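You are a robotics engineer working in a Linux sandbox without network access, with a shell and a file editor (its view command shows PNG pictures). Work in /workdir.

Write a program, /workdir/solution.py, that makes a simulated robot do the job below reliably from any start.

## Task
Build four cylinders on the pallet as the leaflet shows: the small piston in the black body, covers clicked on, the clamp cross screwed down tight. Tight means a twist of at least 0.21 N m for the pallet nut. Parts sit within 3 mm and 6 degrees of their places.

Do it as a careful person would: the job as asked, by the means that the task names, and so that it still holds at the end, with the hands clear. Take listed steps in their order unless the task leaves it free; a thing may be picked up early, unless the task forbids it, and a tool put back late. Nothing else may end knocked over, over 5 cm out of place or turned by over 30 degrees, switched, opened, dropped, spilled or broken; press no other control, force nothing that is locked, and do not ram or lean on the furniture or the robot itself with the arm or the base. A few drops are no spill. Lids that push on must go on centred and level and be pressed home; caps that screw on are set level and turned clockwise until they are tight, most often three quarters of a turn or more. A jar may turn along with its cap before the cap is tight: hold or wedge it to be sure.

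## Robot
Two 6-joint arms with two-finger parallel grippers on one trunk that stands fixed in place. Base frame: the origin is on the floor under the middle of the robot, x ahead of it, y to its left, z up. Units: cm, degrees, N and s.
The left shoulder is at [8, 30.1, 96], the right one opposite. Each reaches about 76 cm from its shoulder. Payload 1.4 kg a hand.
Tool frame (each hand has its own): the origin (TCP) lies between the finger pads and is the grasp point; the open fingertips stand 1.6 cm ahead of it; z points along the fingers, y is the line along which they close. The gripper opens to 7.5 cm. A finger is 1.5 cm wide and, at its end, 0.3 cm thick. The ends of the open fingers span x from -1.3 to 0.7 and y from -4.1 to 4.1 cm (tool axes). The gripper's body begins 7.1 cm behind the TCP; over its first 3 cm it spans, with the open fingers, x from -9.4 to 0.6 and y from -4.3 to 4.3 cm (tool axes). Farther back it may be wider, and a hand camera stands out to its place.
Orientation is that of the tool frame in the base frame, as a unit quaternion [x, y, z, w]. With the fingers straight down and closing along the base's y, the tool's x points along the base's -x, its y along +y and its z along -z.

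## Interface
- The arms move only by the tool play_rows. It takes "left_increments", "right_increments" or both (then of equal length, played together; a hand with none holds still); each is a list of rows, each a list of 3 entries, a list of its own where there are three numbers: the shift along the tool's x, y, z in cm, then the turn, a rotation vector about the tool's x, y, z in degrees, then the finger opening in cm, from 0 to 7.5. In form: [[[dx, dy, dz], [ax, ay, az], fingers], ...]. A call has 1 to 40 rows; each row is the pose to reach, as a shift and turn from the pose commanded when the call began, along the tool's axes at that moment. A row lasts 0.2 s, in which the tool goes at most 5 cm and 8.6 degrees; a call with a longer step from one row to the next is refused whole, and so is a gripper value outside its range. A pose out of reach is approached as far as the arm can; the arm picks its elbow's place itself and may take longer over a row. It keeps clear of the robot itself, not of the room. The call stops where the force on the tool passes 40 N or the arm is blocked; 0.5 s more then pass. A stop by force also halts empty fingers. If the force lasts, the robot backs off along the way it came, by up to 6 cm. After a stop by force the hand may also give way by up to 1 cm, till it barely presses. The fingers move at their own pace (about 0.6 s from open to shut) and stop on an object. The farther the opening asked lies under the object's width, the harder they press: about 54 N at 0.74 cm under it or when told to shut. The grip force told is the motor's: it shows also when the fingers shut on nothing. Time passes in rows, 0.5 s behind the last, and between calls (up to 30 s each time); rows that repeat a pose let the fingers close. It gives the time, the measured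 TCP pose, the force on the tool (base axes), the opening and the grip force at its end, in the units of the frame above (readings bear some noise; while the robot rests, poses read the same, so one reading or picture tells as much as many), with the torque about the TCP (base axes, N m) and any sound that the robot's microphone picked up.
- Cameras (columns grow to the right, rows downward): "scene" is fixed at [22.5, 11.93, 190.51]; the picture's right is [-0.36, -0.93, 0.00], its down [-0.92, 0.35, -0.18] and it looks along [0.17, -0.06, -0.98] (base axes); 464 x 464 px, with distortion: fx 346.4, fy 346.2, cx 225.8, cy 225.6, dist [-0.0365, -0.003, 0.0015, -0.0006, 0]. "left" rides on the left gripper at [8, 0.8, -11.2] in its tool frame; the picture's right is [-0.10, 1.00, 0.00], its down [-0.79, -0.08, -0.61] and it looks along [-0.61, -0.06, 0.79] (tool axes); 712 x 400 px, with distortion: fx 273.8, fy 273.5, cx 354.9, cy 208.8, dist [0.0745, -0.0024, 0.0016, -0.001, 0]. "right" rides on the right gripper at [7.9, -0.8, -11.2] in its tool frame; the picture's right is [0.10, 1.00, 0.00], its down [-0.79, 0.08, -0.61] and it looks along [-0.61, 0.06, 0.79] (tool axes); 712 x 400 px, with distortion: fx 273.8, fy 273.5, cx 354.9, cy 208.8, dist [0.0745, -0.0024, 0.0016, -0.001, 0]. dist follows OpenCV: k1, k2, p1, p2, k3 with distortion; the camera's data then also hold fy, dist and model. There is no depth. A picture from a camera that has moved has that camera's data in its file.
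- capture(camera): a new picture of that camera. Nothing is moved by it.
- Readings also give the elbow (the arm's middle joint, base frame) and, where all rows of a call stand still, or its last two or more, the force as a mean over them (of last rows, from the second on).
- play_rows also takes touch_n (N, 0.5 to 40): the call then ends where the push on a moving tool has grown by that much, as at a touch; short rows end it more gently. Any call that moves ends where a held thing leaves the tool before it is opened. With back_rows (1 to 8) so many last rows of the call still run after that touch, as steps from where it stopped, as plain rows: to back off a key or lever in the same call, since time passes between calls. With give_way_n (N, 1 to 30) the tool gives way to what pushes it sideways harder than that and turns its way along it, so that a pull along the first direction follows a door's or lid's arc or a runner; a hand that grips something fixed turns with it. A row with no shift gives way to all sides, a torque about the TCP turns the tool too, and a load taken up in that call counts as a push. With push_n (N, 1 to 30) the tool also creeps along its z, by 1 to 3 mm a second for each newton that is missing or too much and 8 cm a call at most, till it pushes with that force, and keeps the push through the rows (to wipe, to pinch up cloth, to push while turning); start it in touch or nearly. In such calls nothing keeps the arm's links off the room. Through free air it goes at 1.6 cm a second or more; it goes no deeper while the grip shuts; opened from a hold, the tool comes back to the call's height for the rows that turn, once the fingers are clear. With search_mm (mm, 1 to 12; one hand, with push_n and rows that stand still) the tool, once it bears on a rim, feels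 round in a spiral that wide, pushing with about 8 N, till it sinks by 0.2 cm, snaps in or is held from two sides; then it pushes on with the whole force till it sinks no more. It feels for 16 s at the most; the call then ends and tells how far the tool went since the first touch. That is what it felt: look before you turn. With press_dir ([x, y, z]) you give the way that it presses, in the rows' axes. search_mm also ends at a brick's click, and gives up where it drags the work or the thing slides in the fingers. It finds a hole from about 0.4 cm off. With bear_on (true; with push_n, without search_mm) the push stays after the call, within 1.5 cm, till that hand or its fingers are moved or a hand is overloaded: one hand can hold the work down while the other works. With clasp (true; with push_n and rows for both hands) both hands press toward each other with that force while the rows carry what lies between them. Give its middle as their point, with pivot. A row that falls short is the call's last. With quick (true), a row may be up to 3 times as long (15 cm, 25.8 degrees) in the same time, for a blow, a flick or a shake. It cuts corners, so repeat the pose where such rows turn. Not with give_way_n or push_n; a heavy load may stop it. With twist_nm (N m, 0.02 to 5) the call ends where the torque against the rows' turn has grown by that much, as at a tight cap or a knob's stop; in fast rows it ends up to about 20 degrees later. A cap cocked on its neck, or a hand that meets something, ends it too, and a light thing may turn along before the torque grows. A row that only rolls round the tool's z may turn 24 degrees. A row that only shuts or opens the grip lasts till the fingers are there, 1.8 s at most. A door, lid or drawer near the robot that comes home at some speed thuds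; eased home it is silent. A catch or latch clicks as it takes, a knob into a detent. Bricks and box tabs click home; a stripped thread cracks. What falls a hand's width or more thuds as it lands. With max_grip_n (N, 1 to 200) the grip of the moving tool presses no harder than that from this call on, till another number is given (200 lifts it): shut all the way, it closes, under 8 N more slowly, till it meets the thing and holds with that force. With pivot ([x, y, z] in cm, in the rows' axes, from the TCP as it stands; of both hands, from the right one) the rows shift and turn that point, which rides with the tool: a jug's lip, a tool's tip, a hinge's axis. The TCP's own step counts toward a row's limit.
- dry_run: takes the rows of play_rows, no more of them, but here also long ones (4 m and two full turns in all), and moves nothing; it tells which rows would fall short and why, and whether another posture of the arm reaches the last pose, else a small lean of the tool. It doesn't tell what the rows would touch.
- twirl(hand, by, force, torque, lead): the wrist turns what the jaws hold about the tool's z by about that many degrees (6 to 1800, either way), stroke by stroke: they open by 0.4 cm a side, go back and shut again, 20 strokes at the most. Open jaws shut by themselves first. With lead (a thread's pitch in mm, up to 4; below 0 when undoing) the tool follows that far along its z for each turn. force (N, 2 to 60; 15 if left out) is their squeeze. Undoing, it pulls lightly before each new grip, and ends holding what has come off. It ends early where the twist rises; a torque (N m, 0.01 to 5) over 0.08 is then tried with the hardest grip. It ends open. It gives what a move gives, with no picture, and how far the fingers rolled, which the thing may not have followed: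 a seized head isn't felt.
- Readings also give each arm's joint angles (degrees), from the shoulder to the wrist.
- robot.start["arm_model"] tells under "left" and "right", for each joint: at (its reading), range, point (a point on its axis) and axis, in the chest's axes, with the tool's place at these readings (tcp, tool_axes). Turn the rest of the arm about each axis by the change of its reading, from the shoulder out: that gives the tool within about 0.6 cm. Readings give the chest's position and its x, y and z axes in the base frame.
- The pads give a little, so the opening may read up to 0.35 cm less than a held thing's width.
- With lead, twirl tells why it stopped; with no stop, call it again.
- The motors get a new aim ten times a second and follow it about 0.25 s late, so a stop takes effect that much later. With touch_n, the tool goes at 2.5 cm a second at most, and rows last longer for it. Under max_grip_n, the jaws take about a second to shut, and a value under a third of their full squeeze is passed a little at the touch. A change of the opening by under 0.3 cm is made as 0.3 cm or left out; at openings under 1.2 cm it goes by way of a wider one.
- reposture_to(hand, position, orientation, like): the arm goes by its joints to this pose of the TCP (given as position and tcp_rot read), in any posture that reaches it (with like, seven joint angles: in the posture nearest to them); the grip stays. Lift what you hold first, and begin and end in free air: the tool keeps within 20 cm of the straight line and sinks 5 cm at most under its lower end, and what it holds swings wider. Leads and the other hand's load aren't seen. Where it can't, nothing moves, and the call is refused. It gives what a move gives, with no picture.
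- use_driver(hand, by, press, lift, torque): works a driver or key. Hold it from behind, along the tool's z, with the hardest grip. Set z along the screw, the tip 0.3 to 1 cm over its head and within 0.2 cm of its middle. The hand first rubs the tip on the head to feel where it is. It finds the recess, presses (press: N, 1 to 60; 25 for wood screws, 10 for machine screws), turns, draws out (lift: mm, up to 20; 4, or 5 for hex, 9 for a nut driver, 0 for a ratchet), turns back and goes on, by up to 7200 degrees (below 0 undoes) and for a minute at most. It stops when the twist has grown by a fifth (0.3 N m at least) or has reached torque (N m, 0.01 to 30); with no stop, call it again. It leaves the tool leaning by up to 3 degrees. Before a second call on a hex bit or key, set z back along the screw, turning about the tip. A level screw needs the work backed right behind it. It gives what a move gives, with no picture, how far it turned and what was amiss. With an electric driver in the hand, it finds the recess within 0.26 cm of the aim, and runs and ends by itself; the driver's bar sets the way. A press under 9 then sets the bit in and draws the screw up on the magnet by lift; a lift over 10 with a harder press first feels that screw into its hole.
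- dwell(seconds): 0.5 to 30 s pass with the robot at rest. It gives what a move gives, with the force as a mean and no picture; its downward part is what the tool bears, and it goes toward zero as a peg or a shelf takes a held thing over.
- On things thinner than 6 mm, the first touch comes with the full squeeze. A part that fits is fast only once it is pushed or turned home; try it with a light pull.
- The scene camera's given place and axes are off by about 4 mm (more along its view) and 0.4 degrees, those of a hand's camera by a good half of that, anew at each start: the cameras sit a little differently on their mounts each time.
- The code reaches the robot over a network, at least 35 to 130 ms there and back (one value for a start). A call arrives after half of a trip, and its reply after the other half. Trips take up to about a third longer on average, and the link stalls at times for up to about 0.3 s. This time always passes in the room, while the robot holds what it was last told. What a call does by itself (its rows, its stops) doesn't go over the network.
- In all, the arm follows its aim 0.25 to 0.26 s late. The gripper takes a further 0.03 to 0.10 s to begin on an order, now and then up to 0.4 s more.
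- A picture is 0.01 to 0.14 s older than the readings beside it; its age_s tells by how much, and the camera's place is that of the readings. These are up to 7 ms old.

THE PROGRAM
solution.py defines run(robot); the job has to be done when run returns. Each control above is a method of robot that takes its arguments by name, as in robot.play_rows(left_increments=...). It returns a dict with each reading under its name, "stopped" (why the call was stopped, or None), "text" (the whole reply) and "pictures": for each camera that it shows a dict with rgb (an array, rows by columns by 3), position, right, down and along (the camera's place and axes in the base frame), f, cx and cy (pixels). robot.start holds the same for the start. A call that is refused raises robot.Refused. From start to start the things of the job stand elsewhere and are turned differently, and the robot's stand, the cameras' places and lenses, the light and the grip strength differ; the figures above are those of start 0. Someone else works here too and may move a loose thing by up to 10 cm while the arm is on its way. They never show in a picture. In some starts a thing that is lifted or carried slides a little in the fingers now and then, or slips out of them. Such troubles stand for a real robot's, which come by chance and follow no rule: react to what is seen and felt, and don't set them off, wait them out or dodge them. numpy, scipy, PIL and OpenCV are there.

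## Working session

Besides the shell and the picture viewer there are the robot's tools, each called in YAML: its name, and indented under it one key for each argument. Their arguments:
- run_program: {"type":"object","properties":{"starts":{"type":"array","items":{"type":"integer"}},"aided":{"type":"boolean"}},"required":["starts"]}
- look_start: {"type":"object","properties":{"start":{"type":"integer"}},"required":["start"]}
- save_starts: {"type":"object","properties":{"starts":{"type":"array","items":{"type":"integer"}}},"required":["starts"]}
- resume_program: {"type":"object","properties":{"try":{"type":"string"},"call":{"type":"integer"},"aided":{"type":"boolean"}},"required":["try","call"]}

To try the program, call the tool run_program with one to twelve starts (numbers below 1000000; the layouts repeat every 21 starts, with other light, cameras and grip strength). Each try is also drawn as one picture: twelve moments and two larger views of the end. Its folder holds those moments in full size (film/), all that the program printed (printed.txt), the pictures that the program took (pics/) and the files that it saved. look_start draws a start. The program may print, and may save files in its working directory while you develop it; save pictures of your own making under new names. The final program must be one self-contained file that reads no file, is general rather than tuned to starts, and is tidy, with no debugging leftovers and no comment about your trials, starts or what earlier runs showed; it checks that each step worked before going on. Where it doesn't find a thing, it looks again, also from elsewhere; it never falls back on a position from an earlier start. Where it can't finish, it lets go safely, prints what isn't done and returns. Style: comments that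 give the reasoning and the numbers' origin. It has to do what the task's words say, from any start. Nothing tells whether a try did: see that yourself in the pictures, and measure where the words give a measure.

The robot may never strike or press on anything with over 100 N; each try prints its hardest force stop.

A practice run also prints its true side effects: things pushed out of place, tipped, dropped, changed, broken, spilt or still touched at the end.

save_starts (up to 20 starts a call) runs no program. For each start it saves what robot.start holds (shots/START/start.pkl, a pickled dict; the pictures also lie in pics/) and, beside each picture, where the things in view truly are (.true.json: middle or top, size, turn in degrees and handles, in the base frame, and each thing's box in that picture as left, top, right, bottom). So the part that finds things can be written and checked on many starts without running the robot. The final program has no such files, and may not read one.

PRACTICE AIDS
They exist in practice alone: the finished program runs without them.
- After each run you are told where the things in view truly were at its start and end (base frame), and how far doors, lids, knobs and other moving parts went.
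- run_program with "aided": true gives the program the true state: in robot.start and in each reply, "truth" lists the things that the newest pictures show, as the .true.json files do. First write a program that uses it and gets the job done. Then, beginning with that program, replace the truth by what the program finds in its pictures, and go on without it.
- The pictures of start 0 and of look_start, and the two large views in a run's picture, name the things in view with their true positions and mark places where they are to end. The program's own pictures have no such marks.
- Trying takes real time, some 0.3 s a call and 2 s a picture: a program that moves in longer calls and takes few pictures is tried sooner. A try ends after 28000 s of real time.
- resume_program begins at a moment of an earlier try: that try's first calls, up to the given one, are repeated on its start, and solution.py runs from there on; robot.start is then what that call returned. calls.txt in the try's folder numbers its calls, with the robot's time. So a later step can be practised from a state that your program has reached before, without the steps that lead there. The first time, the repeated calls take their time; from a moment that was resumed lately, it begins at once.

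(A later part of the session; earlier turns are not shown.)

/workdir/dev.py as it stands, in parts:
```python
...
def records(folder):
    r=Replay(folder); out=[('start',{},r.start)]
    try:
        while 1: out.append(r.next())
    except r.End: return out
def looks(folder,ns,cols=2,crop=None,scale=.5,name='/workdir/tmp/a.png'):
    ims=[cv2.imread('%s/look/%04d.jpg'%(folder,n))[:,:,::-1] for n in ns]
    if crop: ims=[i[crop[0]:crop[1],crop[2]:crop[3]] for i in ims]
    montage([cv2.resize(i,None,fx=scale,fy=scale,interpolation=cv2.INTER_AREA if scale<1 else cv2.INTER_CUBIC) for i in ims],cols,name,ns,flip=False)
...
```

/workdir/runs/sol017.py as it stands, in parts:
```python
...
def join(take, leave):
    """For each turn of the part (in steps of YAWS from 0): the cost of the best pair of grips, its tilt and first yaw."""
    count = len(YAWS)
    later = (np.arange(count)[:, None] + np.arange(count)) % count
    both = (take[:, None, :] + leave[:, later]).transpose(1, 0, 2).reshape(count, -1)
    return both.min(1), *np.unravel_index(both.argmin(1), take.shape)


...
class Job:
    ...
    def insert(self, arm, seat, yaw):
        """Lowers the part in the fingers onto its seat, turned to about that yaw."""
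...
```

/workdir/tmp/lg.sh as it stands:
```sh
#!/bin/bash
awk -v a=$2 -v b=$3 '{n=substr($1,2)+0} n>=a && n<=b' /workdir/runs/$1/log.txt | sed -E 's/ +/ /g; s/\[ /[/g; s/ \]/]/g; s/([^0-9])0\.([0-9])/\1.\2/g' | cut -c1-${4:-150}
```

```bash
cd /workdir && tmp/lg.sh 017_start31 48 60 170; echo; tmp/lg.sh 017_start31 146 156 170; echo; tmp/lg.sh 017_start31 198 212 170; cat dev.py | head -80
```

```text
[48 70] look shift [-.35 .23 -.13] [.08 .15 -.05] basepl:.96/164 redbod:1.00/40 clampc:.98/119 cover:.93/44 spring:.51/8 pallet:.95/526
[48 70] looked for ['cover', 'silver body', 'large piston'] new []
[48 70] FALLEN pallet [62.15 3.97 76.99] lean 13 .9519787415772994 526.8499999999992
[48 70] HOP pallet [62.15 3.97] left cost 1.8 tilt 35 yaw 10 Grip lean 13 to 0 [57.52 -3.21 75.] True
[49 72] l 6 rows [61.82 4.53 88.12] lag [-.39 .15 -.11] F [4.5 -3.2 .4] T [.03 .05 0.] w 3.45 
[50 72] look shift [0. -0. 0.] [-0. -0. -0.] redbod:.00/57 spring:.06/10 pallet:.15/475
[50 72] looked for ['pallet', 'cover', 'red body', 'silver body', 'large piston'] new []
[50 72] gap .99937993 miss [.37 -.15 7.48]
[51 75] l 10 rows [51.62 1.11 88.48] lag [.1 -.47 .59] F [-4. 2.6 -2.1] T [-.01 -.02 .05] w 7.46 
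[52 75] look shift [0. -0. 0.] [-0. -0. 0.] basepl:.02/160 redbod:.10/37 blackb:.10/43 largep:.18/26 clampc:.04/42 cover:.00/7 smallp:.00/39 cover:.00/12 nut:.02/43 sprin
[53 77] l 4 rows [51.58 1. 88.51] lag [.14 -.36 .55] F [-3.2 2.2 -1.1] T [0. -.01 0.] w 7.46 
[54 77] look shift [-.34 .32 -.18] [.1 .06 .16] basepl:.94/164 redbod:.98/46 blackb:.91/48 clampc:.97/37 cover:.60/5 smallp:.99/39 cover:.69/12 nut:.99/43 spring:.88/11 l
[54 77] looked for ['silver body', 'large piston'] new []
[54 77] HOP pallet [62.19 3.99] left cost 1.8 tilt 35 yaw 10 Grip lean 13 to 0 [57.52 -3.21 75.] True
[55 80] l 9 rows [61.83 4.26 88.68] lag [-.36 .43 -.73] F [.5 .5 1.7] T [-.02 .02 -.02] w 3.45 
[56 80] look shift [0. 0. 0.] [-0. -0. 0.] redbod:.07/52 spring:.12/9 pallet:.18/444
[56 80] looked for ['pallet', 'red body', 'silver body', 'large piston'] new []
[56 80] gap .99937993 miss [.35 -.43 8.07]
[57 83] l 9 rows [54.81 7.36 89.12] lag [.09 -.03 -.12] F [-5.9 3.2 -1.8] T [-.01 -.05 .01] w 7.46 
[58 83] look shift [-0. 0. 0.] [-0. -0. 0.] basepl:.03/144 redbod:.08/67 blackb:.04/29 largep:.36/41 clampc:.13/116 cover:.00/8 smallp:.00/34 nut:.08/18 spring:.17/7 pall
[59 85] l 4 rows [54.96 7.26 89.35] lag [-.08 .07 -.38] F [-5.8 2.8 -1.6] T [-.02 -.07 .04] w 7.46 
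[60 85] look shift [-.26 .02 -.07] [-.04 -.03 -.17] basepl:.97/142 redbod:1.00/67 blackb:.97/27 clampc:.96/117 cover:.12/8 smallp:1.00/34 nut:.87/19 spring:1.00/7 pallet:
[60 85] looked for ['cover', 'silver body', 'large piston'] new []
[60 85] HOP pallet [62.19 4.01] left cost 1.8 tilt 35 yaw 10 Grip lean 13 to 0 [57.53 -3.21 75.] True

[146 204] look shift [-.33 .04 -.53] [.48 .7 -.03] basepl:.98/141 redbod:.99/68 blackb:.98/44 clampc:.97/82 cover:.18/11 smallp:1.00/33 nut:.93/23 spring:.91/7 pallet:.95
[146 204] looked for ['cover', 'silver body', 'large piston'] new []
[146 204] HOP pallet [62.19 3.97] left cost 1.8 tilt 35 yaw 10 Grip lean 13 to 0 [57.54 -3.23 75.] True
[147 208] l 9 rows [61.68 4.7 88.1] lag [-.23 -.01 -.09] F [3.7 -1.2 .6] T [.02 .01 -.03] w 3.45 
[148 208] look shift [.13 .09 .4] [-.16 -.13 .06] redbod:.94/53 spring:.18/10 pallet:.97/450
[148 208] looked for ['cover', 'silver body', 'large piston'] new []
[148 208] gap .99937993 miss [.35 .17 7.89]
[149 210] l 6 rows [61.45 4.64 81.5] lag [-.22 -.04 -.48] F [2.2 -1.6 .1] T [.01 .06 -.01] w 3.45 
[150 211] l 2 rows [61.37 4.6 80.47] lag [-.1 -.03 -.36] F [.8 .4 .4] T [-.01 0. -.02] w 3.45 
[151 212] l 1 rows [61.36 4.63 80.47] lag [.02 -.04 -.24] F [-.9 1.1 .3] T [.02 0. .01] w 3.45 
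[152 212] l 1 rows [61.48 4.66 80.6] lag [.01 -.09 -.25] F [.1 1. -1.1] T [-.03 -.03 -.01] w 3.45 
[153 212] look shift [-.37 .22 .35] [-.15 .12 .01] basepl:.92/28 redbod:.95/87 spring:.37/11 pallet:.92/819
[153 212] looked for ['cover', 'silver body', 'large piston'] new []
[153 212] gap .99937993 miss [-.39 .24 .34]
[154 214] l 1 rows [61.54 4.67 80.67] lag [-.01 -.12 -.32] F [-2.4 .9 .6] T [0. -.04 -.05] w 3.45 
[155 215] l 1 rows [61.52 4.61 80.73] lag [-.01 -.06 -.38] F [.1 .7 1.] T [0. 0. -.03] w 1.54 
[155 215] taken pallet width 1.54 off [.32 .06 .97]
[156 216] l 3 rows [61.32 4.72 80.93] lag [.19 -.21 .7] F [.3 .5 -2.7] T [-.09 -.13 -.02] w 1.54 

[198 262] look shift [-.25 -.19 -.24] [-0. .55 -.33] basepl:.93/45 cover:.87/31 cover:.90/39 silver:.53/46 redbod:.98/67
[198 262] FALLEN red body [39.77 32.93 76.08] lean 88 .975681650700074 67.84999999999994
[198 262] HOP red body [39.77 32.93] left cost 7.1 tilt 45 yaw 30 Pinch lean 88 to 13 [40.45 27.96 74.42] False
[199 266] l 13 rows [37.66 31.55 81.37] lag [.02 .17 -.12] F [0. 0. .8] T [-.02 .02 -.01] w 5.79 ['stops so far: 2, the hardest at 40 N']
[200 266] look shift [-.22 -0. -.19] [-.06 -.13 -.17] cover:.66/32 cover:.75/47 silver:.46/41 redbod:.94/119
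[200 266] gap 4.6 miss [-.45 .01 4.51]
[201 268] l 3 rows [37.88 31.6 77.09] lag [.03 .09 -.08] F [.1 -.7 2.1] T [-.01 .05 -.02] w 5.79 ['stops so far: 2, the hardest at 40 N']
[202 268] l 1 rows [37.73 31.52 76.57] lag [.19 .11 .04] F [-.6 .7 1.8] T [.01 .05 .01] w 5.79 ['stops so far: 2, the hardest at 40 N']
[203 269] l 1 rows [37.82 31.58 76.61] lag [.24 .06 .12] F [.3 1.2 -2.2] T [0. -.07 0.] w 5.79 ['stops so far: 2, the hardest at 40 N']
[204 270] l 1 rows [37.95 31.53 76.71] lag [.18 .05 .07] F [.2 .9 1.8] T [-.02 .09 -.01] w 5.79 ['stops so far: 2, the hardest at 40 N']
[205 270] look shift [0. 0. 0.] [0. -0. -0.] cover:.17/21 cover:.15/44 silver:.33/49 redbod:.26/126
[205 270] looked for ['cover', 'red body', 'silver body'] new []
[205 270] gap 4.6 miss [.06 0. .03]
[205 270] HOP red body [35.41 8.6] left cost 3.2 tilt 45 yaw -5 Grip lean 0 to 0 [60.96 .12 75.8] True
[206 273] l 10 rows [35.1 8.63 80.88] lag [-.11 .02 .22] F [-1.4 1. .7] T [.02 .01 .01] w 5.79 ['stops so far: 2, the hardest at 40 N']
[207 273] look shift [0. 0. 0.] [-0. 0. 0.] basepl:.62/112 redbod:.34/121 blackb:.42/70 largep:.38/9 clampc:.87/73 cover:.67/31 smallp:.48/34 nut:.53/51 pallet:.60/185 co
[207 273] looked for ['cover', 'red body', 'black body', 'silver body', 'nut', 'large piston'] new [('red body', array([35.27, 7.82])), ('silver body', array([37.96, 20.]
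[207 273] gap .0 miss [.11 -.01 4.28]
[207 273] HOP red body [35.27 7.82] left cost 3.2 tilt 45 yaw -5 Grip lean 0 to 0 [60.96 .12 75.8] True
[208 275] l 2 rows [35.04 7.92 80.94] lag [-.2 -.07 .15] F [0. .7 -2.4] T [-.05 -.05 .03] w 5.79 ['stops so far: 2, the hardest at 40 N']
[209 275] look shift [-.02 .56 .16] [-.37 -.08 .31] basepl:.92/112 blackb:.83/70 largep:1.00/9 clampc:.90/75 cover:.96/27 smallp:.91/34 nut:.86/51 pallet:.81/188 cover:.9
[209 275] looked for ['red body'] new []
[209 275] gap 2.0 miss [.02 .03 4.5]
[210 277] l 3 rows [34.93 8.34 77.88] lag [0. 0. 0.] F [-.6 -.5 2.8] T [.04 .03 .09] w 5.79 ["left hand out of reach, approached as far as the arm can: row 3 (row 3: the 
[210 277] FAILURE the hand met something over the red body
[211 277] l 1 rows [34.81 8.31 77.78] lag [.12 .03 .1] F [.6 -1. -.4] T [.04 .01 .02] w 6.38 ['stops so far: 2, the hardest at 40 N']
[212 279] l 3 rows [34.69 8.4 80.37] lag [.13 -.08 .39] F [.2 .5 -1.2] T [-.02 -.02 0.] w 6.38 ['stops so far: 2, the hardest at 40 N']
[212 279] HOP red body [35.42 8.41] left cost 1.9 tilt 40 yaw -65 Grip lean 0 to 0 [60.96 .09 75.8] True
import json,glob,pickle,cv2
import numpy as np
from scipy.spatial.transform import Rotation as Rot
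def load(i): return pickle.load(open(f'/workdir/shots/{i}/start.pkl','rb'))
def truth(i): return json.load(open(f'/workdir/shots/{i}/pics/000_scene.true.json'))['things']
def KD(p): return np.array([[p['f'],0,p['cx']],[0,p['fy'],p['cy']],[0,0,1.]]),np.array(p['dist'],float)
def camR(p): return np.array([p['right'],p['down'],p['along']],float).T
def proj(p,X):
    K,D=KD(p); Xc=(np.atleast_2d(X)-np.array(p['position']))@camR(p)
    return cv2.projectPoints(Xc.astype(float),np.zeros(3),np.zeros(3),K,D)[0][:,0]
def ray(p,uv):
    K,D=KD(p); n=cv2.undistortPoints(np.array(uv,float).reshape(-1,1,2),K,D)[:,0]
    return np.c_[n,np.ones(len(n))]@camR(p).T
def onz(p,uv,z):
    d=ray(p,uv); o=np.array(p['position']); return o+d*((z-o[2])/d[:,2])[:,None]
def topview(p,z=74,x0=15,x1=100,y0=-60,y1=75,s=6):
    xs=np.arange(x1,x0,-1/s); ys=np.arange(y1,y0,-1/s)
    X,Y=np.meshgrid(xs,ys,indexing='ij')
    uv=proj(p,np.c_[X.ravel(),Y.ravel(),np.full(X.size,z)]).reshape(*X.shape,2).astype(np.float32)
    return cv2.remap(p['rgb'],uv[...,0],uv[...,1],cv2.INTER_CUBIC)
def pics(run):
    L=pickle.load(open(glob.glob(f'/workdir/runs/{run:03d}_*')[0]+'/log.pkl','rb'))
    return {e[1]:e[3] for e in L if e[0]=='pic'},L
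def montage(ims,cols=2,name='/workdir/tmp/a.png',labels=None,flip=True,scale=1):
    ims=[np.ascontiguousarray(i[::-1,::-1] if flip else i) for i in ims]
    if scale!=1: ims=[cv2.resize(i,None,fx=scale,fy=scale,interpolation=cv2.INTER_CUBIC) for i in ims]
    H=max(i.shape[0] for i in ims); W=max(i.shape[1] for i in ims)
    ims=[np.pad(i,((0,H-i.shape[0]),(0,W-i.shape[1]),(0,0))) for i in ims]
    if labels:
        for i,l in zip(ims,labels): cv2.putText(i,str(l),(4,16),0,0.55,(255,255,0),1,cv2.LINE_AA)
    while len(ims)%cols: ims.append(np.zeros_like(ims[0]))
    cv2.imwrite(name,np.vstack([np.hstack(ims[i:i+cols]) for i in range(0,len(ims),cols)])[:,:,::-1])
def circ(c,r,n=48):
    a=np.linspace(0,2*np.pi,n,endpoint=False); return np.array(c)+np.c_[r*np.cos(a),r*np.sin(a),0*a]
def overlay(p,T):
    im=p['rgb'].copy()
    for t in T:
        c=t['centre']; 
        if ((np.array(c)-p['position'])@p['along'])<3: continue
        if t['name'] in('cylinder pallet','clamp cross'):
            a=np.radians(t['yaw']);R=np.array([[np.cos(a),-np.sin(a)],[np.sin(a),np.cos(a)]])
            X=np.c_[np.array([[1,1],[1,-1],[-1,-1],[-1,1]])*np.array(t['size'][:2])/2@R.T+c[:2],np.full(4,74.)]
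            cv2.polylines(im,[(proj(p,X)*16).astype(np.int32)],True,(0,255,0),1,cv2.LINE_AA,4)
        else:
            for z in t['foot_top_z']:
                uv=proj(p,circ([c[0],c[1],z],t['size'][0]/2))
                if abs(uv).max()<2000: cv2.polylines(im,[(uv*16).astype(np.int32)],True,(0,255,0),1,cv2.LINE_AA,4)
    return im
def src(ns=None,upto=99):
    ns={} if ns is None else ns
    for f in sorted(glob.glob('/workdir/src/s*.py')):
        if int(f.split('/')[-1][1:3])<=upto: exec(compile(open(f).read(),f,'exec'),ns)
    return ns
def drawfit(fit,im=None,s=1,pic=None):
    e=fit.edges; pic=pic or e.picture
    im=(255*(pic.raw/255.)**0.75).astype(np.uint8) if im is None else im
    if s!=1 and im.shape[0]==pic.raw.shape[0]: im=cv2.resize(im,None,fx=s,fy=s,interpolation=cv2.INTER_CUBIC)
    if e is None: return im
    st=np.array(fit.poses)[e.owner]; X=np.einsum('kij,kj->ki',st[:,:3,:3],e.own)+st[:,:3,3]
    for uv,f,c in zip(pic.project(X),fit.found,e.change):
        col=((0,255,0) if c else (0,255,255)) if f else ((255,0,255) if c else (255,255,255))
        cv2.circle(im,tuple(np.rint(((uv+0.5)*s-0.5)*8).astype(int)),int(max(4,2.5*s)),col,-1,cv2.LINE_AA,3)
    return im
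def pics2(run,start):
    L=pickle.load(open(f'/workdir/runs/{run:03d}_start{start}/log.pkl','rb'))
    return {e[1]:e[3] for e in L if e[0]=='pic'},L
class Replay:
    replay=True
    class Refused(Exception): pass
    class End(BaseException): pass
    def __init__(s,folder,upto=10**9):
        s.f=open(folder+'/rec.pkl','rb'); s.n=0; s.t=0; s.upto=upto; s.start=s.next()[2]
    def next(s):
        try: name,kw,rep=pickle.load(s.f)
        except EOFError: raise s.End()
        for p in rep.get('pictures',{}).values(): p['rgb']=cv2.imdecode(p['rgb'],1)
        return name,kw,rep
    def __getattr__(s,name):
        def call(**kw):
            s.n+=1
```

```bash
cd /workdir && cat src/s60_world.py
```

```text
# ---------------------------------------------------------------- what is where


class Thing:
    def __init__(self, kind, at, slot):
        self.kind, self.at, self.slot = kind, at, slot
        # How often in a row it hasn't shown where it should, and how bright its wall has looked.
        self.placed, self.misses, self.shades = False, 0, []


class Eye:
    """A hand's camera: its mount as given and as found, and the errors of the arm that carries it."""

    def __init__(self, side, given_mount, slot):
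        self.errors, self.slot = Errors(side), slot
        self.given_mount = self.mount = given_mount
        self.gain, self.opening = None, 7.5
        # The thing in the fingers, its width there, its pose in the tool frame, and that pose when it was taken or last slid.
        self.load = self.girth = self.hold = self.taken = None

    def hold_doubt(self, spread):
        """A covariance for steps of the load in its own frame, from their spread at the pads: level along the pads, across
        them, and up.  Every part is gripped by a round wall, so it turns about its own axis as easily as between the pads."""
        tool = inv(self.taken)
        across = unit(tool[:3, 1] * [1, 1, 0])
        pads = pose(carry(tool, PAD), np.c_[np.cross(across, UP), across, UP])
        slopes = np.array([step_of(pads @ step_pose(0.01 * e) @ inv(pads)) * 100 for e in np.eye(6)]).T
        return slopes * np.square(spread) @ slopes.T + np.diag([0, 0, 0, 0, 0, spread[4] ** 2])


class View:
    """What one picture told: per thing its pose, the share of its edges that were found, and how many there were."""

    def __init__(self, picture, eye, read):
        self.picture, self.eye, self.read = picture, eye, read
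        self.poses, self.shares, self.counts = {}, {}, {}

    def camera(self, values=None):
        return self.eye.errors.true(self.read, values) @ self.eye.mount

    def hand(self):
        eye = self.eye
        return hand_solids(inv(eye.mount), eye.opening) + ([(eye.load.kind.shape, inv(eye.mount) @ eye.hold)] if eye.load else [])

    def shows(self, thing):
        return self.shares.get(thing, 0) >= least_share(thing.kind) and self.counts[thing] >= 4

    def astray(self):
        """Whether the things that can't have moved are well in view, and yet none of them fits."""
        fixed = [t for t, count in self.counts.items() if t.placed and t.kind in (BASE, PALLET, CROSS) and count > 30]
        return bool(fixed) and not any(self.shows(t) for t in fixed)


def least_share(kind):
    """The share of its edges that a thing shows where it truly is.  Bare metal shows fewer."""
    return 0.45 if kind in (SPRING, BODIES[SILVER], LARGE_PISTON, SMALL_PISTON) else 0.55


def convincing(kind, share, count):
    """Whether a fit is good enough to tell a part that wasn't known to be there."""
    return share >= least_share(kind) + 0.2 and count >= (6 if kind is SPRING else 12)


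class World:
    """A Kalman filter over both arms' errors and the poses of all things, fed by the hands' pictures."""

    # What a single picture gets wrong about a thing however many edges it shows: cm and degrees.
    SCATTER = np.array([0.025, 0.025, 0.025, 0.15, 0.15, 0.15])
    # How well a part's pose at the pads is known when it has been taken, and when it may have slid between them.
    FIRM, LOOSE = (0.06, 0.05, 0.06, 0.4, 0.8, 0.4), (0.15, 0.06, 0.4, 0.6, 4.0, 0.6)

    def __init__(self):
        self.doubt = np.diag(np.tile(Errors.SPREAD, 2) ** 2)
        self.eyes, self.things = [], []
        # For each kind, the places that a part of it has gone from; and the kinds of those that have only just fallen.
        self.gone, self.dropped = {}, []
        # The middles of 1 cm cells over all that the arms reach, and which of them have been seen as bare wood.
        self.cells = np.stack(np.meshgrid(np.arange(15.0, 90), np.arange(-70.0, 80), indexing="ij"), -1)
        self.bare = np.zeros(self.cells.shape[:2], bool)

    def add_eye(self, side, given_mount):
        self.eyes.append(Eye(side, given_mount, len(self.eyes) * len(Errors.SPREAD)))
        return self.eyes[-1]

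    def add(self, kind, at):
        """A part that has been found.  It is a missing one, if it lies where that stood or there would be too many otherwise."""
        lost = sorted((t for t in self.all_of(kind) if t.misses), key=lambda t: norm(t.at[:2, 3] - at[:2, 3]))
        if lost and (norm(lost[0].at[:2, 3] - at[:2, 3]) < 2 * kind.radius or len(self.all_of(kind)) >= kind.count):
            self.things.remove(lost[0])
        self.things.append(Thing(kind, at, len(self.doubt)))
        self.doubt = np.pad(self.doubt, (0, 6))
        return self.things[-1]

    def lay(self, thing, at, spread=(0.4, 0.4, 0.4, 5, 5, 5)):
        """The thing is now at this pose, give or take these shifts and turns along and about the base's axes."""
        own = slice(thing.slot, thing.slot + 6)
        self.doubt[own] = self.doubt[:, own] = 0
        self.doubt[own, own] = np.diag(spread) ** 2
        thing.at, thing.misses = at, 0

    def put(self, thing, at, spread):
        """The thing now stands upright here, give or take spread (cm)."""
        yaw_spread = min(np.degrees(spread / thing.kind.radius), 6.0) if thing.kind.period else 0.01
        self.lay(thing, upright(*at[:3, 3], yaw_of(at)), (spread, spread, 0, 0, 0, yaw_spread))

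    def forget(self, thing):
        self.things.remove(thing)
        self.gone.setdefault(thing.kind, []).append(thing.at[:2, 3])

    def drop(self, thing):
        self.forget(thing)
        self.dropped.append(thing.kind)

    def unsettle(self, eye):
        """The hand may be far from where it is thought to be, in this posture."""
        local = np.arange(len(Errors.SPREAD))[Errors.LOCAL] + eye.slot
        self.doubt[local, local] += np.repeat([0.6, 1.5], 3) ** 2

    def stir(self, thing, spread):
        """The thing has been touched, and may have moved by that much."""
        self.doubt[[thing.slot, thing.slot + 1], [thing.slot, thing.slot + 1]] += spread ** 2

    def scatter(self, thing):
        return self.SCATTER * (4 if thing.kind is SPRING else 1)

    def standing(self):
        return [t for t in self.things if all(t is not eye.load for eye in self.eyes)]

    def all_of(self, kind):
        return [t for t in self.things if t.kind is kind]

    def open_view(self, eye, data, reading):
        """The camera's place is reckoned from the tool's reading, since it is by that reading that the hand is steered."""
        view = View(Picture(data, eye.gain), eye, reading)
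        eye.gain = view.picture.gain
        errors = eye.errors
        q = joints_for(errors.side, view.read)[0]
        kept = errors.fading(q)
        local = np.arange(len(Errors.SPREAD))[Errors.LOCAL] + eye.slot
        errors.values[Errors.LOCAL] *= kept
        errors.posture = q
        self.doubt[local] *= kept
        self.doubt[:, local] *= kept
        self.doubt[local, local] += (1 - kept ** 2) * Errors.SPREAD[Errors.LOCAL] ** 2
        return view

    def in_view(self, view):
        to_camera = inv(view.camera())
        found = []
        for thing in self.standing():
            middle = carry(to_camera @ thing.at, UP * thing.kind.height / 2)
            corners = carry(to_camera @ thing.at, np.r_[ring(thing.kind.radius, 0, 6), [UP * thing.kind.height]])
            if norm(middle) < 55 and (view.picture.inside(view.picture.project(corners), 0) & (corners[:, 2] > 3)).any():
                found.append(thing)
        return found

    def background(self, view, without=()):
        to_camera = inv(view.camera())
        return ([(t.kind.shape, to_camera @ t.at) for t in self.in_view(view) if t not in without and not t.misses]
                + [(TABLE, to_camera @ pose(UP * TABLE_Z))])

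    def fit(self, view, things, scatter):
        """Fits the things to the view.  Returns the fit, and its unknowns' slopes and covariance."""
        eye, camera = view.eye, view.camera()
        to_camera, values = inv(camera), eye.errors.values
        slopes = np.zeros((6 + 6 * len(things), len(self.doubt)))
        for k, e in enumerate(np.eye(len(values))):
            slopes[:6, eye.slot + k] = step_of(inv(view.camera(values + 0.01 * e)) @ camera) * 100
        for i, thing in enumerate(things):
            slopes[6 + 6 * i:12 + 6 * i, thing.slot:thing.slot + 6] = block_diag(thing.at[:3, :3].T, thing.at[:3, :3].T)
        spread = [[0.02] * 3 + [0.04] * 3] + [scatter.get(t, self.scatter(t)) for t in things]
        doubt = slopes @ self.doubt @ slopes.T + np.diag(np.concatenate(spread) ** 2)
        solids = [(t.kind.shape, to_camera @ t.at) for t in things]
        # The first search along each edge reaches over two standard deviations of where the things show.
        shifts = [np.sqrt(np.trace(doubt[:3, :3]) + np.trace(doubt[6 + 6 * i:9 + 6 * i, 6 + 6 * i:9 + 6 * i])) / norm(at[:3, 3])
                  for i, (_, at) in enumerate(solids)]
        pixels = 1.2 * view.picture.focal[0] * (max(shifts, default=0) + np.radians(np.sqrt(np.trace(doubt[3:6, 3:6]))))
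        reaches = [r for r in (13, 8, 5) if r < 1.6 * pixels] + [4, 2]
        fit = Fit(view.picture, solids, doubt, self.background(view, things), view.hand(), reaches, int(min(pixels, 40)) if pixels > 8 else 0)
        return fit, slopes, doubt

    def fit_load(self, view):
        """Finds where the part sits in the fingers.  Its place on the bench told its distance from the camera better
        than its size does, so that is kept unless the picture shows that it has slid."""
        eye = view.eye
        loose, firm = eye.hold_doubt(self.LOOSE), eye.hold_doubt(self.FIRM)
        down = inv(view.camera())[:3, :3] @ -UP
        fit = None
        # A part slides the way its weight pulls it, by up to a centimetre at a time, and its axis stays midway between
        # the fingers.  Such a fit is believed only where it shows clearly more edges.
        slides = np.arange(0.45, 1.4 if eye.girth == eye.load.kind.width else 2.8, 0.45)
        for slide, reaches in [(0, (4, 2)), (0, (8, 5, 3, 2))] + [(slide, (5, 3, 2)) for slide in slides]:
            first = moved(inv(eye.mount) @ eye.taken, slide * down)
            other = Fit(view.picture, [(eye.load.kind.shape, first)], block_diag(1e-6 * np.eye(6), loose), self.background(view),
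                        hand_solids(inv(eye.mount), eye.opening), reaches)
            centred = abs(carry(eye.mount @ other.poses[0], np.outer((0, 3), UP))[:, 1]).max() < 0.3
            if fit is None:
                fit, start, needed = other, eye.taken, other.shares[0] + 0.08
            elif centred and other.shares[0] > needed:
                fit, start, needed = other, eye.mount @ first, other.shares[0]
            if needed > 0.95:
                break
        view.shares[eye.load], view.counts[eye.load], view.load_fit = fit.shares[0], fit.counts[0], fit
        if not view.shows(eye.load):
            return
        own = inv(fit.doubt[6:, 6:])
        noise = inv(own - 0.999 * inv(loose))
        seen = noise @ own @ fit.state[6:]
        noise += np.diag(self.scatter(eye.load) ** 2)
        surprise = seen @ np.linalg.solve(firm + noise, seen)
        slid = surprise > 16 or not np.allclose(start, eye.taken)
        doubt = loose if slid else firm
        eye.hold = start @ step_pose(doubt @ np.linalg.solve(doubt + noise, seen))
        note("    hold", "share %.2f/%d" % (fit.shares[0], fit.counts[0]), "surprise %.1f" % surprise, "loose", fit.state[6:], "used", step_of(inv(eye.taken) @ eye.hold))
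        if slid:
            eye.taken = eye.hold

    def learn(self, view, scatter=None):
        """Fits all that the view should show, and takes what fits into the filter."""
        eye = view.eye
        if eye.load:
            self.fit_load(view)
        # A spring inside its body shows too little of itself.
        things = tried = [t for t in self.in_view(view) if not (t.placed and t.kind is SPRING)]
        for _ in range(3):
            if not things:
                break
            fit, slopes, doubt = self.fit(view, things, scatter or {})
            for thing, share, count in zip(things, fit.shares, fit.counts):
                view.shares[thing], view.counts[thing] = share, count
            # A thing that doesn't fit has been moved, or is hidden by something unknown; it mustn't pull the rest.
            wrong = [t for t in things if view.counts[t] >= 4 and not view.shows(t)]
            if not wrong:
                self.update(view, things, fit, slopes, doubt)
                break
            things = [t for t in things if t not in wrong]
        for thing in tried:
            if view.counts[thing] >= 4:
                thing.misses = 0 if view.shows(thing) or thing.placed else thing.misses + 1
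            if thing.kind in (BODIES[BLACK], BODIES[SILVER]) and view.shows(thing) and not thing.placed:
                self.judge_wall(view, thing)

    def judge_wall(self, view, body):
        """Black or silver: all views of the body's wall have a say."""
        camera = view.camera()
        facing = np.degrees(np.arctan2(*carry(inv(body.at), camera[:3, 3])[1::-1]))
        points = carry(inv(camera) @ body.at, np.concatenate([ring(1.98, z, 7, facing - 55, facing + 55) for z in (1.2, 2.4)]))
        pixels = view.picture.project(points)
        seen = view.picture.inside(pixels) & (cast(self.background(view) + view.hand(), points / points[:, 2:])[0] > points[:, 2] - 0.3)
        if seen.sum() > 5:
            body.shades.append(np.median(view.picture.sample(view.picture.rgb, pixels[seen, None]).sum(-1)) / COLOUR[WOOD].sum())
            body.kind = BODIES[BLACK if np.median(body.shades) < BLACK_WALL else SILVER]

    def judge_pins(self, view, base):
        """Only its pins tell the base plate's ends apart.  Returns how many more edges speak for its yaw than against."""
        at, doubt = inv(view.camera()) @ view.poses[base], np.diag(np.repeat([0.01, 0.01, 0.03, 0.1], 3) ** 2)
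        room = self.background(view, [base]) + [(BARE_PLATE, at)]
        fits = [Fit(view.picture, [(PIN_PAIR, at @ upright(0, 0, 0, yaw))], doubt, room, view.hand(), (2, 2)) for yaw in (0, 180)]
        return (fits[0].shares[0] - fits[1].shares[0]) * min(fit.counts[0] for fit in fits)

    def update(self, view, things, fit, slopes, doubt):
        eye = view.eye
        gain = self.doubt @ slopes.T @ inv(doubt)
        self.doubt -= gain @ (doubt - fit.doubt) @ gain.T
        self.doubt = (self.doubt + self.doubt.T) / 2
        change = gain @ fit.state
        # The errors act on the camera's pose not quite linearly; a second step makes up for that.
        own = slice(eye.slot, eye.slot + len(Errors.SPREAD))
        camera = view.camera()
        left_over = slopes[:6] @ change - step_of(inv(view.camera(eye.errors.values + change[own])) @ camera)
        change[own] += Errors.SPREAD ** 2 * (slopes[:6, own].T @ np.linalg.solve(slopes[:6, own] * Errors.SPREAD ** 2 @ slopes[:6, own].T, left_over))
        for other in self.eyes:
            other.errors.values += change[other.slot:other.slot + len(Errors.SPREAD)]
        for thing in self.things:
            step = change[thing.slot:thing.slot + 6]
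            thing.at = pose(thing.at[:3, 3] + step[:3], turn(step[3:]) @ thing.at[:3, :3])
        camera = view.camera()
        for thing, at in zip(things, fit.poses):
            view.poses[thing] = camera @ at
        view.fit = fit

    def confirm(self, view, kind, at, without=()):
        """Fits one part by itself near a pose.  Returns the share of its edges found, their number and its pose."""
        camera = view.camera()
        to_camera = inv(camera)
        room = self.background(view, without)
        # While the arm's errors are little known, the bench top's height and slope in the picture are so too.
        own = slice(view.eye.slot, view.eye.slot + 6)
        loose = np.sqrt(np.diag(self.doubt)[own] / Errors.SPREAD[:6] ** 2)[3:5].max()
        doubt = np.diag(np.r_[[0.01] * 6, 0.5, 0.5, 0.05 + 1.5 * loose, [0.2 + 4 * loose] * 2, 5.0 if kind.period else 0.01] ** 2)
        tries = []
        for yaw in (0, 180) if kind.period == 360 else (0,):
            fit = Fit(view.picture, [(kind.shape, to_camera @ at @ upright(0, 0, 0, yaw))], doubt, room, view.hand(),
                      reaches=(13, 8, 5, 3, 2) if kind.period else (4, 3, 2))
            tries.append((fit.shares[0], fit.counts[0], camera @ fit.poses[0]))
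        return max(tries, key=lambda found: found[0])

    def discover(self, view, kinds):
        """Adds the standing parts of these kinds that the view shows and that aren't known yet, and drops those that are gone."""
        camera = view.camera()
        to_camera = inv(camera)
        search = Search(view.picture, camera, self.background(view)[:-1] + view.hand())
        for thing in [t for t in self.standing() if t.misses]:
            _, _, radius, top = thing.kind.columns[0]
            if all(search.wood_at(carry(thing.at, ring(0.6 * radius, 0, 6))[:, :2], height).all() for height in (0, top)):
                self.forget(thing)
        new = []
        for kind in kinds:
            for at, score in search.places(kind):
                if score < (0.85 if kind is SPRING else 0.6):
                    continue
                share, count, at = self.confirm(view, kind, at)
                if convincing(kind, share, count) and all(norm(t.at[:2, 3] - at[:2, 3]) > max(t.kind.width, kind.width) / 2 + 0.5
                                                          for t in self.standing() if not t.misses):
                    new.append(self.add(kind, at))
                    self.put(new[-1], pose((*at[:2, 3], TABLE_Z), at[:3, :3]), 2.0 if kind is BASE else 0.4)
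                    search.explain([(kind.shape, to_camera @ at)])
                    self.things = [t for t in self.things if not (t.misses and norm(t.at[:2, 3] - at[:2, 3]) < kind.width / 2 + 1)]
        near = norm(self.cells - camera[:2, 3], axis=-1) < 3.1 * (camera[2, 3] - TABLE_Z)
        self.bare[near] |= search.wood_at(self.cells[near])
        return new

    def discover_fallen(self, view, kind, middle, also=()):
        """The pose, near middle or one of also, in which a part that may have fallen fits the view best, or None."""
        camera, room = view.camera(), self.background(view)
        columns = np.concatenate([columns_of(t) for t in self.standing() if t.placed])
        poses = LooseSearch(view.picture, camera, room + view.hand()).poses(kind, middle, 18, columns)
        doubt = np.diag(np.repeat([0.01, 0.01, 0.4, 7.0], 3) ** 2)
        # Of two poses with the same outline, the right one also shows its inner edges.
        found, most = None, 0
        for at in list(also) + poses[:30]:
            fit = Fit(view.picture, [(kind.shape, inv(camera) @ at)], doubt, room, view.hand(), (13, 8, 5, 3, 2) if kind.period else (6, 4, 3, 2))
            at, edges = camera @ fit.poses[0], (fit.shares[0] - least_share(kind)) * fit.counts[0]
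            if convincing(kind, fit.shares[0], fit.counts[0]) and kind.lowest(at) > TABLE_Z - 0.7 and edges > most:
                found, most = at, edges
        return found
```

```bash
cd /workdir && cat src/s70_arm.py
```

```text
# ---------------------------------------------------------------- moving an arm


class Trouble(Exception):
    """A step didn't work out; the text says how."""


class Dropped(Trouble):
    """The part has left the fingers."""


class Hopeless(Trouble):
    """Trying again wouldn't help."""


OUT_OF_REACH = "out of reach"
# The joints' stiffness (N m per radian), from pressing the fingertips on the bench.
STIFFNESS = np.array([80.0, 80.0, 80.0, 10.0, 10.0, 10.0])


def between(a, b, share):
    return pose(a[:3, 3] + share * (b - a)[:3, 3], a[:3, :3] @ turn(share * turn_of(inv(a) @ b)))


def rows_needed(a, b, length, angle=8.2):
    return int(max(1, np.ceil(norm((b - a)[:3, 3]) / length), np.ceil(norm(turn_of(inv(a) @ b)) / angle)))


def line(a, b, length, angle=8.2):
    count = rows_needed(a, b, length, angle)
    return [between(a, b, (k + 1) / count) for k in range(count)]


class Arm:
    """One arm.  Poses are true ones unless they are called readings; the aim is the reading last commanded."""

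    def __init__(self, robot, world, name):
        self.robot, self.world, self.name, self.side = robot, world, name, 1 if name == "left" else -1
        self.take(robot.start)
        self.aim, self.opening, self.trim, self.halted = self.reading, 7.5, np.zeros(6), False
        self.snaps = 0
        self.eye = world.add_eye(self.side, inv(self.reading) @ Picture(robot.start["pictures"][name]).read)
        self.errors = self.eye.errors

    def take(self, reply):
        def read(what):
            return np.array(reply[f"{self.name}_{what}"], float)

        self.reading = pose(read("position"), Rotation.from_quat(read("tcp_rot")).as_matrix())
        self.force, self.torque, self.width = read("contact_force"), read("wrist_torque"), float(read("gripper_width"))
        self.text = reply["text"]

    def tool(self):
        return self.errors.true(self.reading)

    def strain(self, poses):
        """For tool poses: the wrist's distance from the shoulder, and how far the joints are from their stops."""
        offsets, front, back = self.errors.parts(joints_for(self.side, self.reading)[0], self.errors.values)
        q, stretch = joints_for(self.side, inv(front) @ poses @ inv(back))
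        q = q - offsets
        return stretch, np.minimum(q - JOINT_LOW, JOINT_HIGH - q).min(-1)

    def play(self, readings, opening=None, **options):
        """Commands one reading per row.  Returns why the arm stopped early, or None."""
        self.opening = self.opening if opening is None else float(np.clip(opening, 0, 7.5))
        readings = [within_ranges(self.side, at) for at in readings]
        # A row may be 5 cm and 8.6 degrees long.
        readings = [at for a, b in zip([self.aim] + readings[:-1], readings) for at in line(a, b, 4.9, 8.5)]
        for first in range(0, len(readings), 40):
            steps = [step_of(inv(self.aim) @ at) for at in readings[first:first + 40]]
            rows = [[step[:3].tolist(), step[3:].tolist(), self.opening] for step in steps]
            try:
                reply = self.robot.play_rows(**{self.name + "_increments": rows}, **options)
            except self.robot.Refused as refusal:
                raise Trouble(f"a move was refused: {refusal}")
            self.take(reply)
            self.aim, self.eye.opening = readings[first + len(rows) - 1], self.width
            self.snaps += bool(re.search("heard.*(snap|click)", self.text))
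            # A row that falls short ends the call too.
            stopped = reply["stopped"] or (OUT_OF_REACH if OUT_OF_REACH in self.text else None)
            if stopped:
                self.aim, self.trim, self.halted = self.reading, np.zeros(6), True
            if self.eye.load and self.opening == 0 and self.width < self.eye.girth - 0.6:
                raise Dropped(f"the {self.eye.load.kind.name} left the fingers")
            if stopped:
                return stopped
        return None

    def grip(self, opening, **options):
        self.play([self.aim], opening, **options)

    def trimmed(self, reading):
        return pose(reading[:3, 3] + self.trim[:3], turn(self.trim[3:]) @ reading[:3, :3])

    def go(self, at, length=1.0, learn=1.0, opening=None, **options):
        """A straight, short move.  Friction holds each joint some 0.3 degrees off its command; what that leaves over
        (or the share of it in learn) is added to the next commands."""
        reading = self.errors.read(at)
        stopped = self.play(line(self.aim, self.trimmed(reading), length, 6.0), opening, **options)
        if not stopped:
            self.learn(reading, learn)
        return stopped

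    def learn(self, reading, share):
        left_over = turn_of(reading @ inv(self.reading))
        self.trim[:3] = np.clip(self.trim[:3] + share * (reading - self.reading)[:3, 3], -1.6, 1.6)
        self.trim[3:] = np.clip(self.trim[3:] + 0.7 * share * left_over * (abs(left_over) > 0.3), -2.5, 2.5)

    def settle(self, at, level, height, tries=4, length=0.6):
        """Goes there, and again till the tool is within level of the place and within height of its height."""
        for _ in range(tries):
            miss = (self.tool() - at)[:3, 3]
            if norm(miss[:2]) < level and abs(miss[2]) < height and norm(turn_of(inv(at) @ self.tool())) < 0.8:
                break
            if self.go(at, length):
                raise Trouble(f"the {self.name} hand met something")

    def straining(self, reading, force):
        """The command that makes the soft joints push with this force (N, base axes) while the tool is held at a reading."""
        q = joints_for(self.side, reading)[0]
        slopes = [(tool_for(self.side, q + 0.1 * e) - tool_for(self.side, q))[:3, 3] / 100 / np.radians(0.1) for e in np.eye(6)]
        return tool_for(self.side, q + np.degrees(np.array(slopes) @ force / STIFFNESS))

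    def pushing(self, at, force):
        return self.trimmed(self.straining(self.errors.read(at), force))

    def wiggle(self, at):
        """Presses down with 3 N and circles twice with up to 0.8 N, which frees the joints from their friction and lets
        a part find its chamfer.  A command that merely lies lower would push outward nearly as hard as down."""
        sizes = np.r_[np.linspace(0.2, 0.8, 6), [0.8] * 8, 0.5, 0.2]
        return self.play([self.pushing(at, turn(UP * 360 / 7 * k)[:, 0] * size - UP * min(3, 1 + k)) for k, size in enumerate(sizes)])

    def rise(self, by):
        """Straight up.  A stop leaves the robot's own command known to a centimetre only; in free air the tool shows it."""
        self.go(self.within_reach(moved(self.tool(), UP * by)), 0.9, learn=0)
        if self.halted:
            self.aim, self.halted = self.reading, False

    def within_reach(self, at, stretch=51.1):
        """The pose, drawn toward the shoulder if need be."""
        while self.strain(at)[0] > stretch:
            at = moved(at, 0.1 * unit((root_of(self.side) - at[:3, 3]) * [1, 1, 0]))
        return at

    def travel(self, goal, room, opening=None):
        """A long move through free air.  Where a row falls short, the rest of the way is planned anew."""
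        heavy = bool(self.eye.load) and self.eye.load.kind is PALLET
        for _ in range(3):
            rows = self.route(goal, room, opening)
            stopped = self.play([self.straining(at, UP * PALLET_WEIGHT) for at in rows] if heavy else rows, opening)
            if stopped != OUT_OF_REACH:
                break
        if stopped:
            raise Trouble(f"the {self.name} hand was stopped on its way: {stopped}")
        if self.halted:
            self.aim, self.halted = self.reading, False
        self.trim = np.r_[(self.aim - self.reading)[:3, 3], turn_of(self.aim @ inv(self.reading)) * heavy]

    def route(self, goal, room, opening):
        """Straight up, across by the joints as low as the things allow, and straight down to the goal."""
        start = self.tool()
        points = hand_points(max(self.width, opening or 0), self.eye.mount)
        if self.eye.load:
            points = np.r_[points, load_points(self.eye.load.kind, self.eye.hold)]
        # A part may have been moved unseen, so nothing passes lower than the tallest of them (4.6 cm) and 1 cm more.
        lowest = max(max(min(at[2, 3], 88.0), at[2, 3] + TABLE_Z + 5.6 - carry(at, points[:, :3])[:, 2].min()) for at in (start, goal))
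        for height in np.arange(lowest, 104, 1.0):
            ends = [self.within_reach(moved(at, UP * max(0, height - at[2, 3]))) for at in (start, goal)]
            q0, q1 = [joints_for(self.side, self.errors.read(at))[0] for at in ends]
            across = np.array([tool_for(self.side, q0 + share * (q1 - q0)) for share in np.linspace(0, 1, 31)])
            true = np.array([self.errors.true(across[0]) @ inv(across[0]), self.errors.true(across[-1]) @ inv(across[-1])])
            path = [between(*true, share) @ at for share, at in zip(np.linspace(0, 1, 31), across)]
            # On the move the tool strays from its command by up to a centimetre.
            if room.clearance(np.array(path), points, 1.2).min() > 1.5:
                break
        else:
            raise Trouble("there is no free way for the hand")
        # The first and the last row are short, to start and end gently.
        pace = np.cumsum([0] + [max(norm((b - a)[:3, 3]) / (3.6 if self.eye.load else 4.5), norm(turn_of(inv(a) @ b)) / 7.8)
                                for a, b in zip(across[:-1], across[1:])])
        marks = np.r_[0.4, np.linspace(0.4, pace[-1] - 0.4, int(pace[-1] + 0.2) + 1)[1:], pace[-1]] if pace[-1] > 1 else pace[-1:]
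        last = self.errors.read(goal)
        up = line(self.aim, across[0], 2.0) if ends[0][2, 3] > start[2, 3] + 0.3 else []
        over = [tool_for(self.side, q0 + share * (q1 - q0)) for share in np.interp(marks, pace, np.linspace(0, 1, 31))]
        down = line(across[-1], last, 1.6) if ends[1][2, 3] > goal[2, 3] + 0.05 else []
        rows = up + over + down
        return rows + rows[-1:]

    def picture(self):
        return self.robot.capture(camera=self.name)["pictures"][self.name], self.reading

    def look(self, scatter=None):
        """A picture, taken into what is known.  If it doesn't fit, the arm may still have been swinging."""
        for attempt in range(3):
            if attempt:
                self.play([self.aim] * 4)
            if attempt == 2:
                self.world.unsettle(self.eye)
            view = self.world.open_view(self.eye, *self.picture())
            self.world.learn(view, scatter)
            if not view.astray():
                break
        return view
```

```bash
cd /workdir && sed -n 80,140p dev.py; cat dev_tail.py
```

```text
            s.n+=1
            if s.n>s.upto: raise s.End()
            n,k,rep=s.next()
            if n!=name: print('replay diverges at',s.n,name,n); raise s.End()
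            if 'refused' in rep: raise s.Refused(rep['refused'])
            s.t=rep.get('t',s.t); return rep
        return call
def records(folder):
    r=Replay(folder); out=[('start',{},r.start)]
    try:
        while 1: out.append(r.next())
    except r.End: return out
def looks(folder,ns,cols=2,crop=None,scale=.5,name='/workdir/tmp/a.png'):
    ims=[cv2.imread('%s/look/%04d.jpg'%(folder,n))[:,:,::-1] for n in ns]
    if crop: ims=[i[crop[0]:crop[1],crop[2]:crop[3]] for i in ims]
    montage([cv2.resize(i,None,fx=scale,fy=scale,interpolation=cv2.INTER_AREA if scale<1 else cv2.INTER_CUBIC) for i in ims],cols,name,ns,flip=False)
def scatter(panels,cols,xl,yl,size=220,name='/workdir/tmp/a.png'):
    ims=[]
    for title,X,Y,C in panels:
        im=np.full((size,size,3),255,np.uint8); f=lambda x,y:(int((x-xl[0])/(xl[1]-xl[0])*(size-1)),int((yl[1]-y)/(yl[1]-yl[0])*(size-1)))
        for y in np.arange(np.ceil(yl[0]*2)/2,yl[1],.5): cv2.line(im,f(xl[0],y),f(xl[1],y),(200,200,200) if y else (0,0,0))
        cv2.line(im,f(0,yl[0]),f(0,yl[1]),(0,0,0)); cv2.rectangle(im,(0,0),(size-1,size-1),(0,0,0))
        for x,y,c in zip(X,Y,C): cv2.circle(im,f(x,y),1,[(220,0,0),(0,150,0),(0,0,255)][c],-1)
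        cv2.putText(im,title,(4,14),0,.45,(0,0,0)); ims.append(im)
    montage(ims,cols,name,flip=False)


# ================================================================ development harness (not part of the final program)
import pickle as _pickle, time as _time, traceback as _tb, os as _os, sys as _sys
np.set_printoptions(suppress=True, linewidth=200, precision=2)
cv2.setNumThreads(1)
class _Rec:
    def __init__(s, robot):
        s.r, s.start, s.Refused, s.n, s.t = robot, robot.start, robot.Refused, 0, 0.0
        s.f = open('rec.pkl', 'wb'); s.put('start', {}, robot.start)
    def put(s, name, kw, rep):
        out = dict(rep)
        out['pictures'] = {c: {**p, 'rgb': cv2.imencode('.png', p['rgb'], [cv2.IMWRITE_PNG_COMPRESSION, 1])[1]} for c, p in rep.get('pictures', {}).items()}
        _pickle.dump((name, kw, out), s.f); s.f.flush()
    def __getattr__(s, name):
        def call(**kw):
            s.n += 1
            try: rep = getattr(s.r, name)(**kw)
            except s.Refused as e:
                s.put(name, kw, {'refused': str(e)}); raise
            s.t = rep.get('t', s.t); s.put(name, kw, rep); return rep
        return call
_R = [None]; _LOG = [None]
def note(*a):
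    print('[%d %.0f]' % (_R[0].n, _R[0].t), *a, file=_LOG[0] or _sys.stdout, flush=True)
_play = Arm.play
def _p(self, readings, opening=None, **o):
    try: r = _play(self, readings, opening, **o); return r
    finally:
        extra = [l for l in self.text.split('\n') if not l.startswith(('left_', 'right_', 't:', 'chest', 'left joints', 'right joints'))]
        note('   ', self.name[0], len(readings), 'rows', (self.tool()[:3, 3]), 'lag', (self.aim - self.reading)[:3, 3], 'F', self.force, 'T', self.torque, 'w', self.width, o or '', extra or '')
Arm.play = _p
_learn = World.learn
def _l(self, view, scatter=None):
    before = view.camera() @ inv(view.eye.mount); _learn(self, view, scatter); after = view.camera() @ inv(view.eye.mount)
    note('    look', 'shift', (after - before)[:3, 3], turn_of(after @ inv(before)), ' '.join('%s%s:%.2f/%d' % ('*' if t is view.eye.load else '', t.kind.name.replace(' ', '')[:6], view.shares[t], view.counts[t]) for t in view.shares if t and view.counts[t] >= 3))
    im = (255 * (view.picture.raw / 255.) ** 0.75).astype(np.uint8)
    im = cv2.resize(im, None, fx=2, fy=2, interpolation=cv2.INTER_CUBIC)
    for f in (getattr(view, 'fit', None), getattr(view, 'load_fit', None)):
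      if f is not None and f.edges is not None:
        e = f.edges; st = np.array(f.poses)[e.owner]; X = np.einsum('kij,kj->ki', st[:, :3, :3], e.own) + st[:, :3, 3]
        for uv, ok in zip(view.picture.project(X), f.found):
            cv2.circle(im, tuple(np.rint(((uv + 0.5) * 2 - 0.5) * 8).astype(int).tolist()), 6, (0, 255, 0) if ok else (255, 0, 255), -1, cv2.LINE_AA, 3)
    _os.makedirs('look', exist_ok=True); cv2.imwrite('look/%04d.jpg' % _R[0].n, im[::-1, ::-1, ::-1], [cv2.IMWRITE_JPEG_QUALITY, 85])
World.learn = _l
_KN = {k.name: k for k in KINDS}
def _dump(job):
    w = job.world
    _os.makedirs('state', exist_ok=True)
    _pickle.dump(dict(things=[{**vars(t), 'kind': t.kind.name} for t in w.things], doubt=w.doubt, bare=w.bare, parked=[a in job.parked for a in job.arms],
        arms=[dict(aim=a.aim, opening=a.opening, mount=a.eye.mount, given=a.eye.given_mount, gain=a.eye.gain, values=a.errors.values, posture=a.errors.posture) for a in job.arms]),
        open('state/%d.pkl' % _R[0].n, 'wb'))
def _restore(robot, path):
    S = _pickle.load(open(path, 'rb')); start = robot.start
    robot.start = {**robot.dwell(seconds=0.5), 'pictures': {c: robot.capture(camera=c)['pictures'][c] for c in ('left', 'right')}}
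    job = Job(robot); w = job.world; w.doubt, w.bare = S['doubt'], S['bare']
    for d in S['things']:
        t = Thing(_KN[d['kind']], d['at'], d['slot']); vars(t).update({**d, 'kind': t.kind}); w.things.append(t)
    for a, d, p in zip(job.arms, S['arms'], S['parked']):
        a.aim, a.opening, a.eye.mount, a.eye.given_mount, a.eye.gain, a.errors.values, a.errors.posture = [d[k] for k in 'aim opening mount given gain values posture'.split()]
        a.eye.opening = a.width
        if p: job.parked.add(a)
    return job
_bring = Job.bring
def _b(self, seat):
    for t in self.world.all_of(seat.kind):
        if t.placed and norm((t.at - seat.at(0))[:2, 3]) < 1.5 and getattr(self, 'resumed', 0): seat.thing = t; return
    self.resumed = 0; _dump(self); return _bring(self, seat)
Job.bring = _b
def _finish(job):
    try: job.build(); print('done')
    except Trouble as t: print('not done', t); note('TROUBLE', t)
    job.retire()
if 'RESUME' in globals():
    def run(robot):
        job = _restore(robot, RESUME); job.resumed = 1
        job.survey = lambda: None
        if 'after' in globals(): after(job)
        else: _finish(job)
_run = run
def run(robot):
    _R[0] = robot if getattr(type(robot), 'replay', 0) is True else _Rec(robot)
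    _LOG[0] = open('log.txt', 'w'); t0 = _time.time()
    try: _run(_R[0])
    except Exception: note(_tb.format_exc()); print("\n".join(l[:150] for l in _tb.format_exc().split("\n") if "^^" not in l)[-500:])
    print('real %.0f cpu %.0f' % (_time.time() - t0, _time.process_time()))
```

```bash
cd /workdir && cat > tmp/age.py <<'E'
import sys; sys.path.insert(0,'/workdir')
from dev import *
np.set_printoptions(suppress=True, linewidth=200, precision=2)
R=records('runs/'+sys.argv[1])
for n in range(int(sys.argv[2]),int(sys.argv[3])):
    name,kw,rep=R[n]
    s=' '.join(f"{c} age {p.get('age_s')} pos {np.array(p['position'])}" for c,p in rep.get('pictures',{}).items())
    print(n,name,rep.get('t'),rep.get('left_position'),rep.get('left_tcp_rot'),rep.get('left_joint angles'),s)
E
python tmp/age.py 017_start31 46 62; python -c "
from dev import *
looks('runs/017_start31',[50,148,52,54],2,None,.5)"
```

```text
46 capture None None None None left age 0.121 pos [41.53  6.73 98.  ]
47 play_rows 69.5 [51.43, 1.77, 90.49] [-0.128, 0.978, -0.042, 0.161] [30.9, 57.7, 0.0, 35.7, 68.9, 97.6, 44.7] 
48 capture None None None None left age 0.115 pos [40.39  0.97 98.62]
49 play_rows 71.9 [60.87, 3.67, 91.12] [-0.114, 0.909, -0.13, 0.38] [26.2, 45.6, 0.0, 67.4, 20.5, 100.6, 35.9] 
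50 capture None None None None left age 0.132 pos [47.27  3.73 93.25]
51 play_rows 75.1 [50.75, -0.48, 90.14] [0.278, 0.942, -0.077, 0.173] [33.4, 58.5, 0.0, 35.4, 64.4, 87.4, 1.0] 
52 capture None None None None left age 0.123 pos [41.78  6.84 97.7 ]
53 play_rows 76.9 [50.71, -0.59, 90.18] [0.279, 0.941, -0.077, 0.174] [33.5, 58.5, 0.0, 35.4, 64.4, 87.4, 1.1] 
54 capture None None None None left age 0.114 pos [41.71  6.81 97.68]
55 play_rows 80.0 [60.83, 3.47, 91.75] [-0.112, 0.906, -0.13, 0.388] [26.5, 44.9, 0.0, 67.9, 19.9, 101.1, 35.6] 
56 capture None None None None left age 0.118 pos [47.33  3.61 93.75]
57 play_rows 82.9 [54.3, 6.07, 90.69] [0.215, 0.957, -0.065, 0.181] [25.5, 56.8, 0.0, 37.4, 63.7, 87.3, 0.6] 
58 capture None None None None left age 0.138 pos [44.43 12.23 98.15]
59 play_rows 84.8 [54.47, 5.97, 90.95] [0.215, 0.957, -0.066, 0.185] [25.5, 56.9, 0.0, 36.9, 63.7, 87.3, 0.6] 
60 capture None None None None left age 0.132 pos [44.51 12.18 98.27]
61 play_rows 88.1 [60.47, 3.79, 90.82] [-0.112, 0.91, -0.126, 0.38] [26.3, 44.9, 0.0, 69.2, 19.7, 100.9, 35.7] 
```

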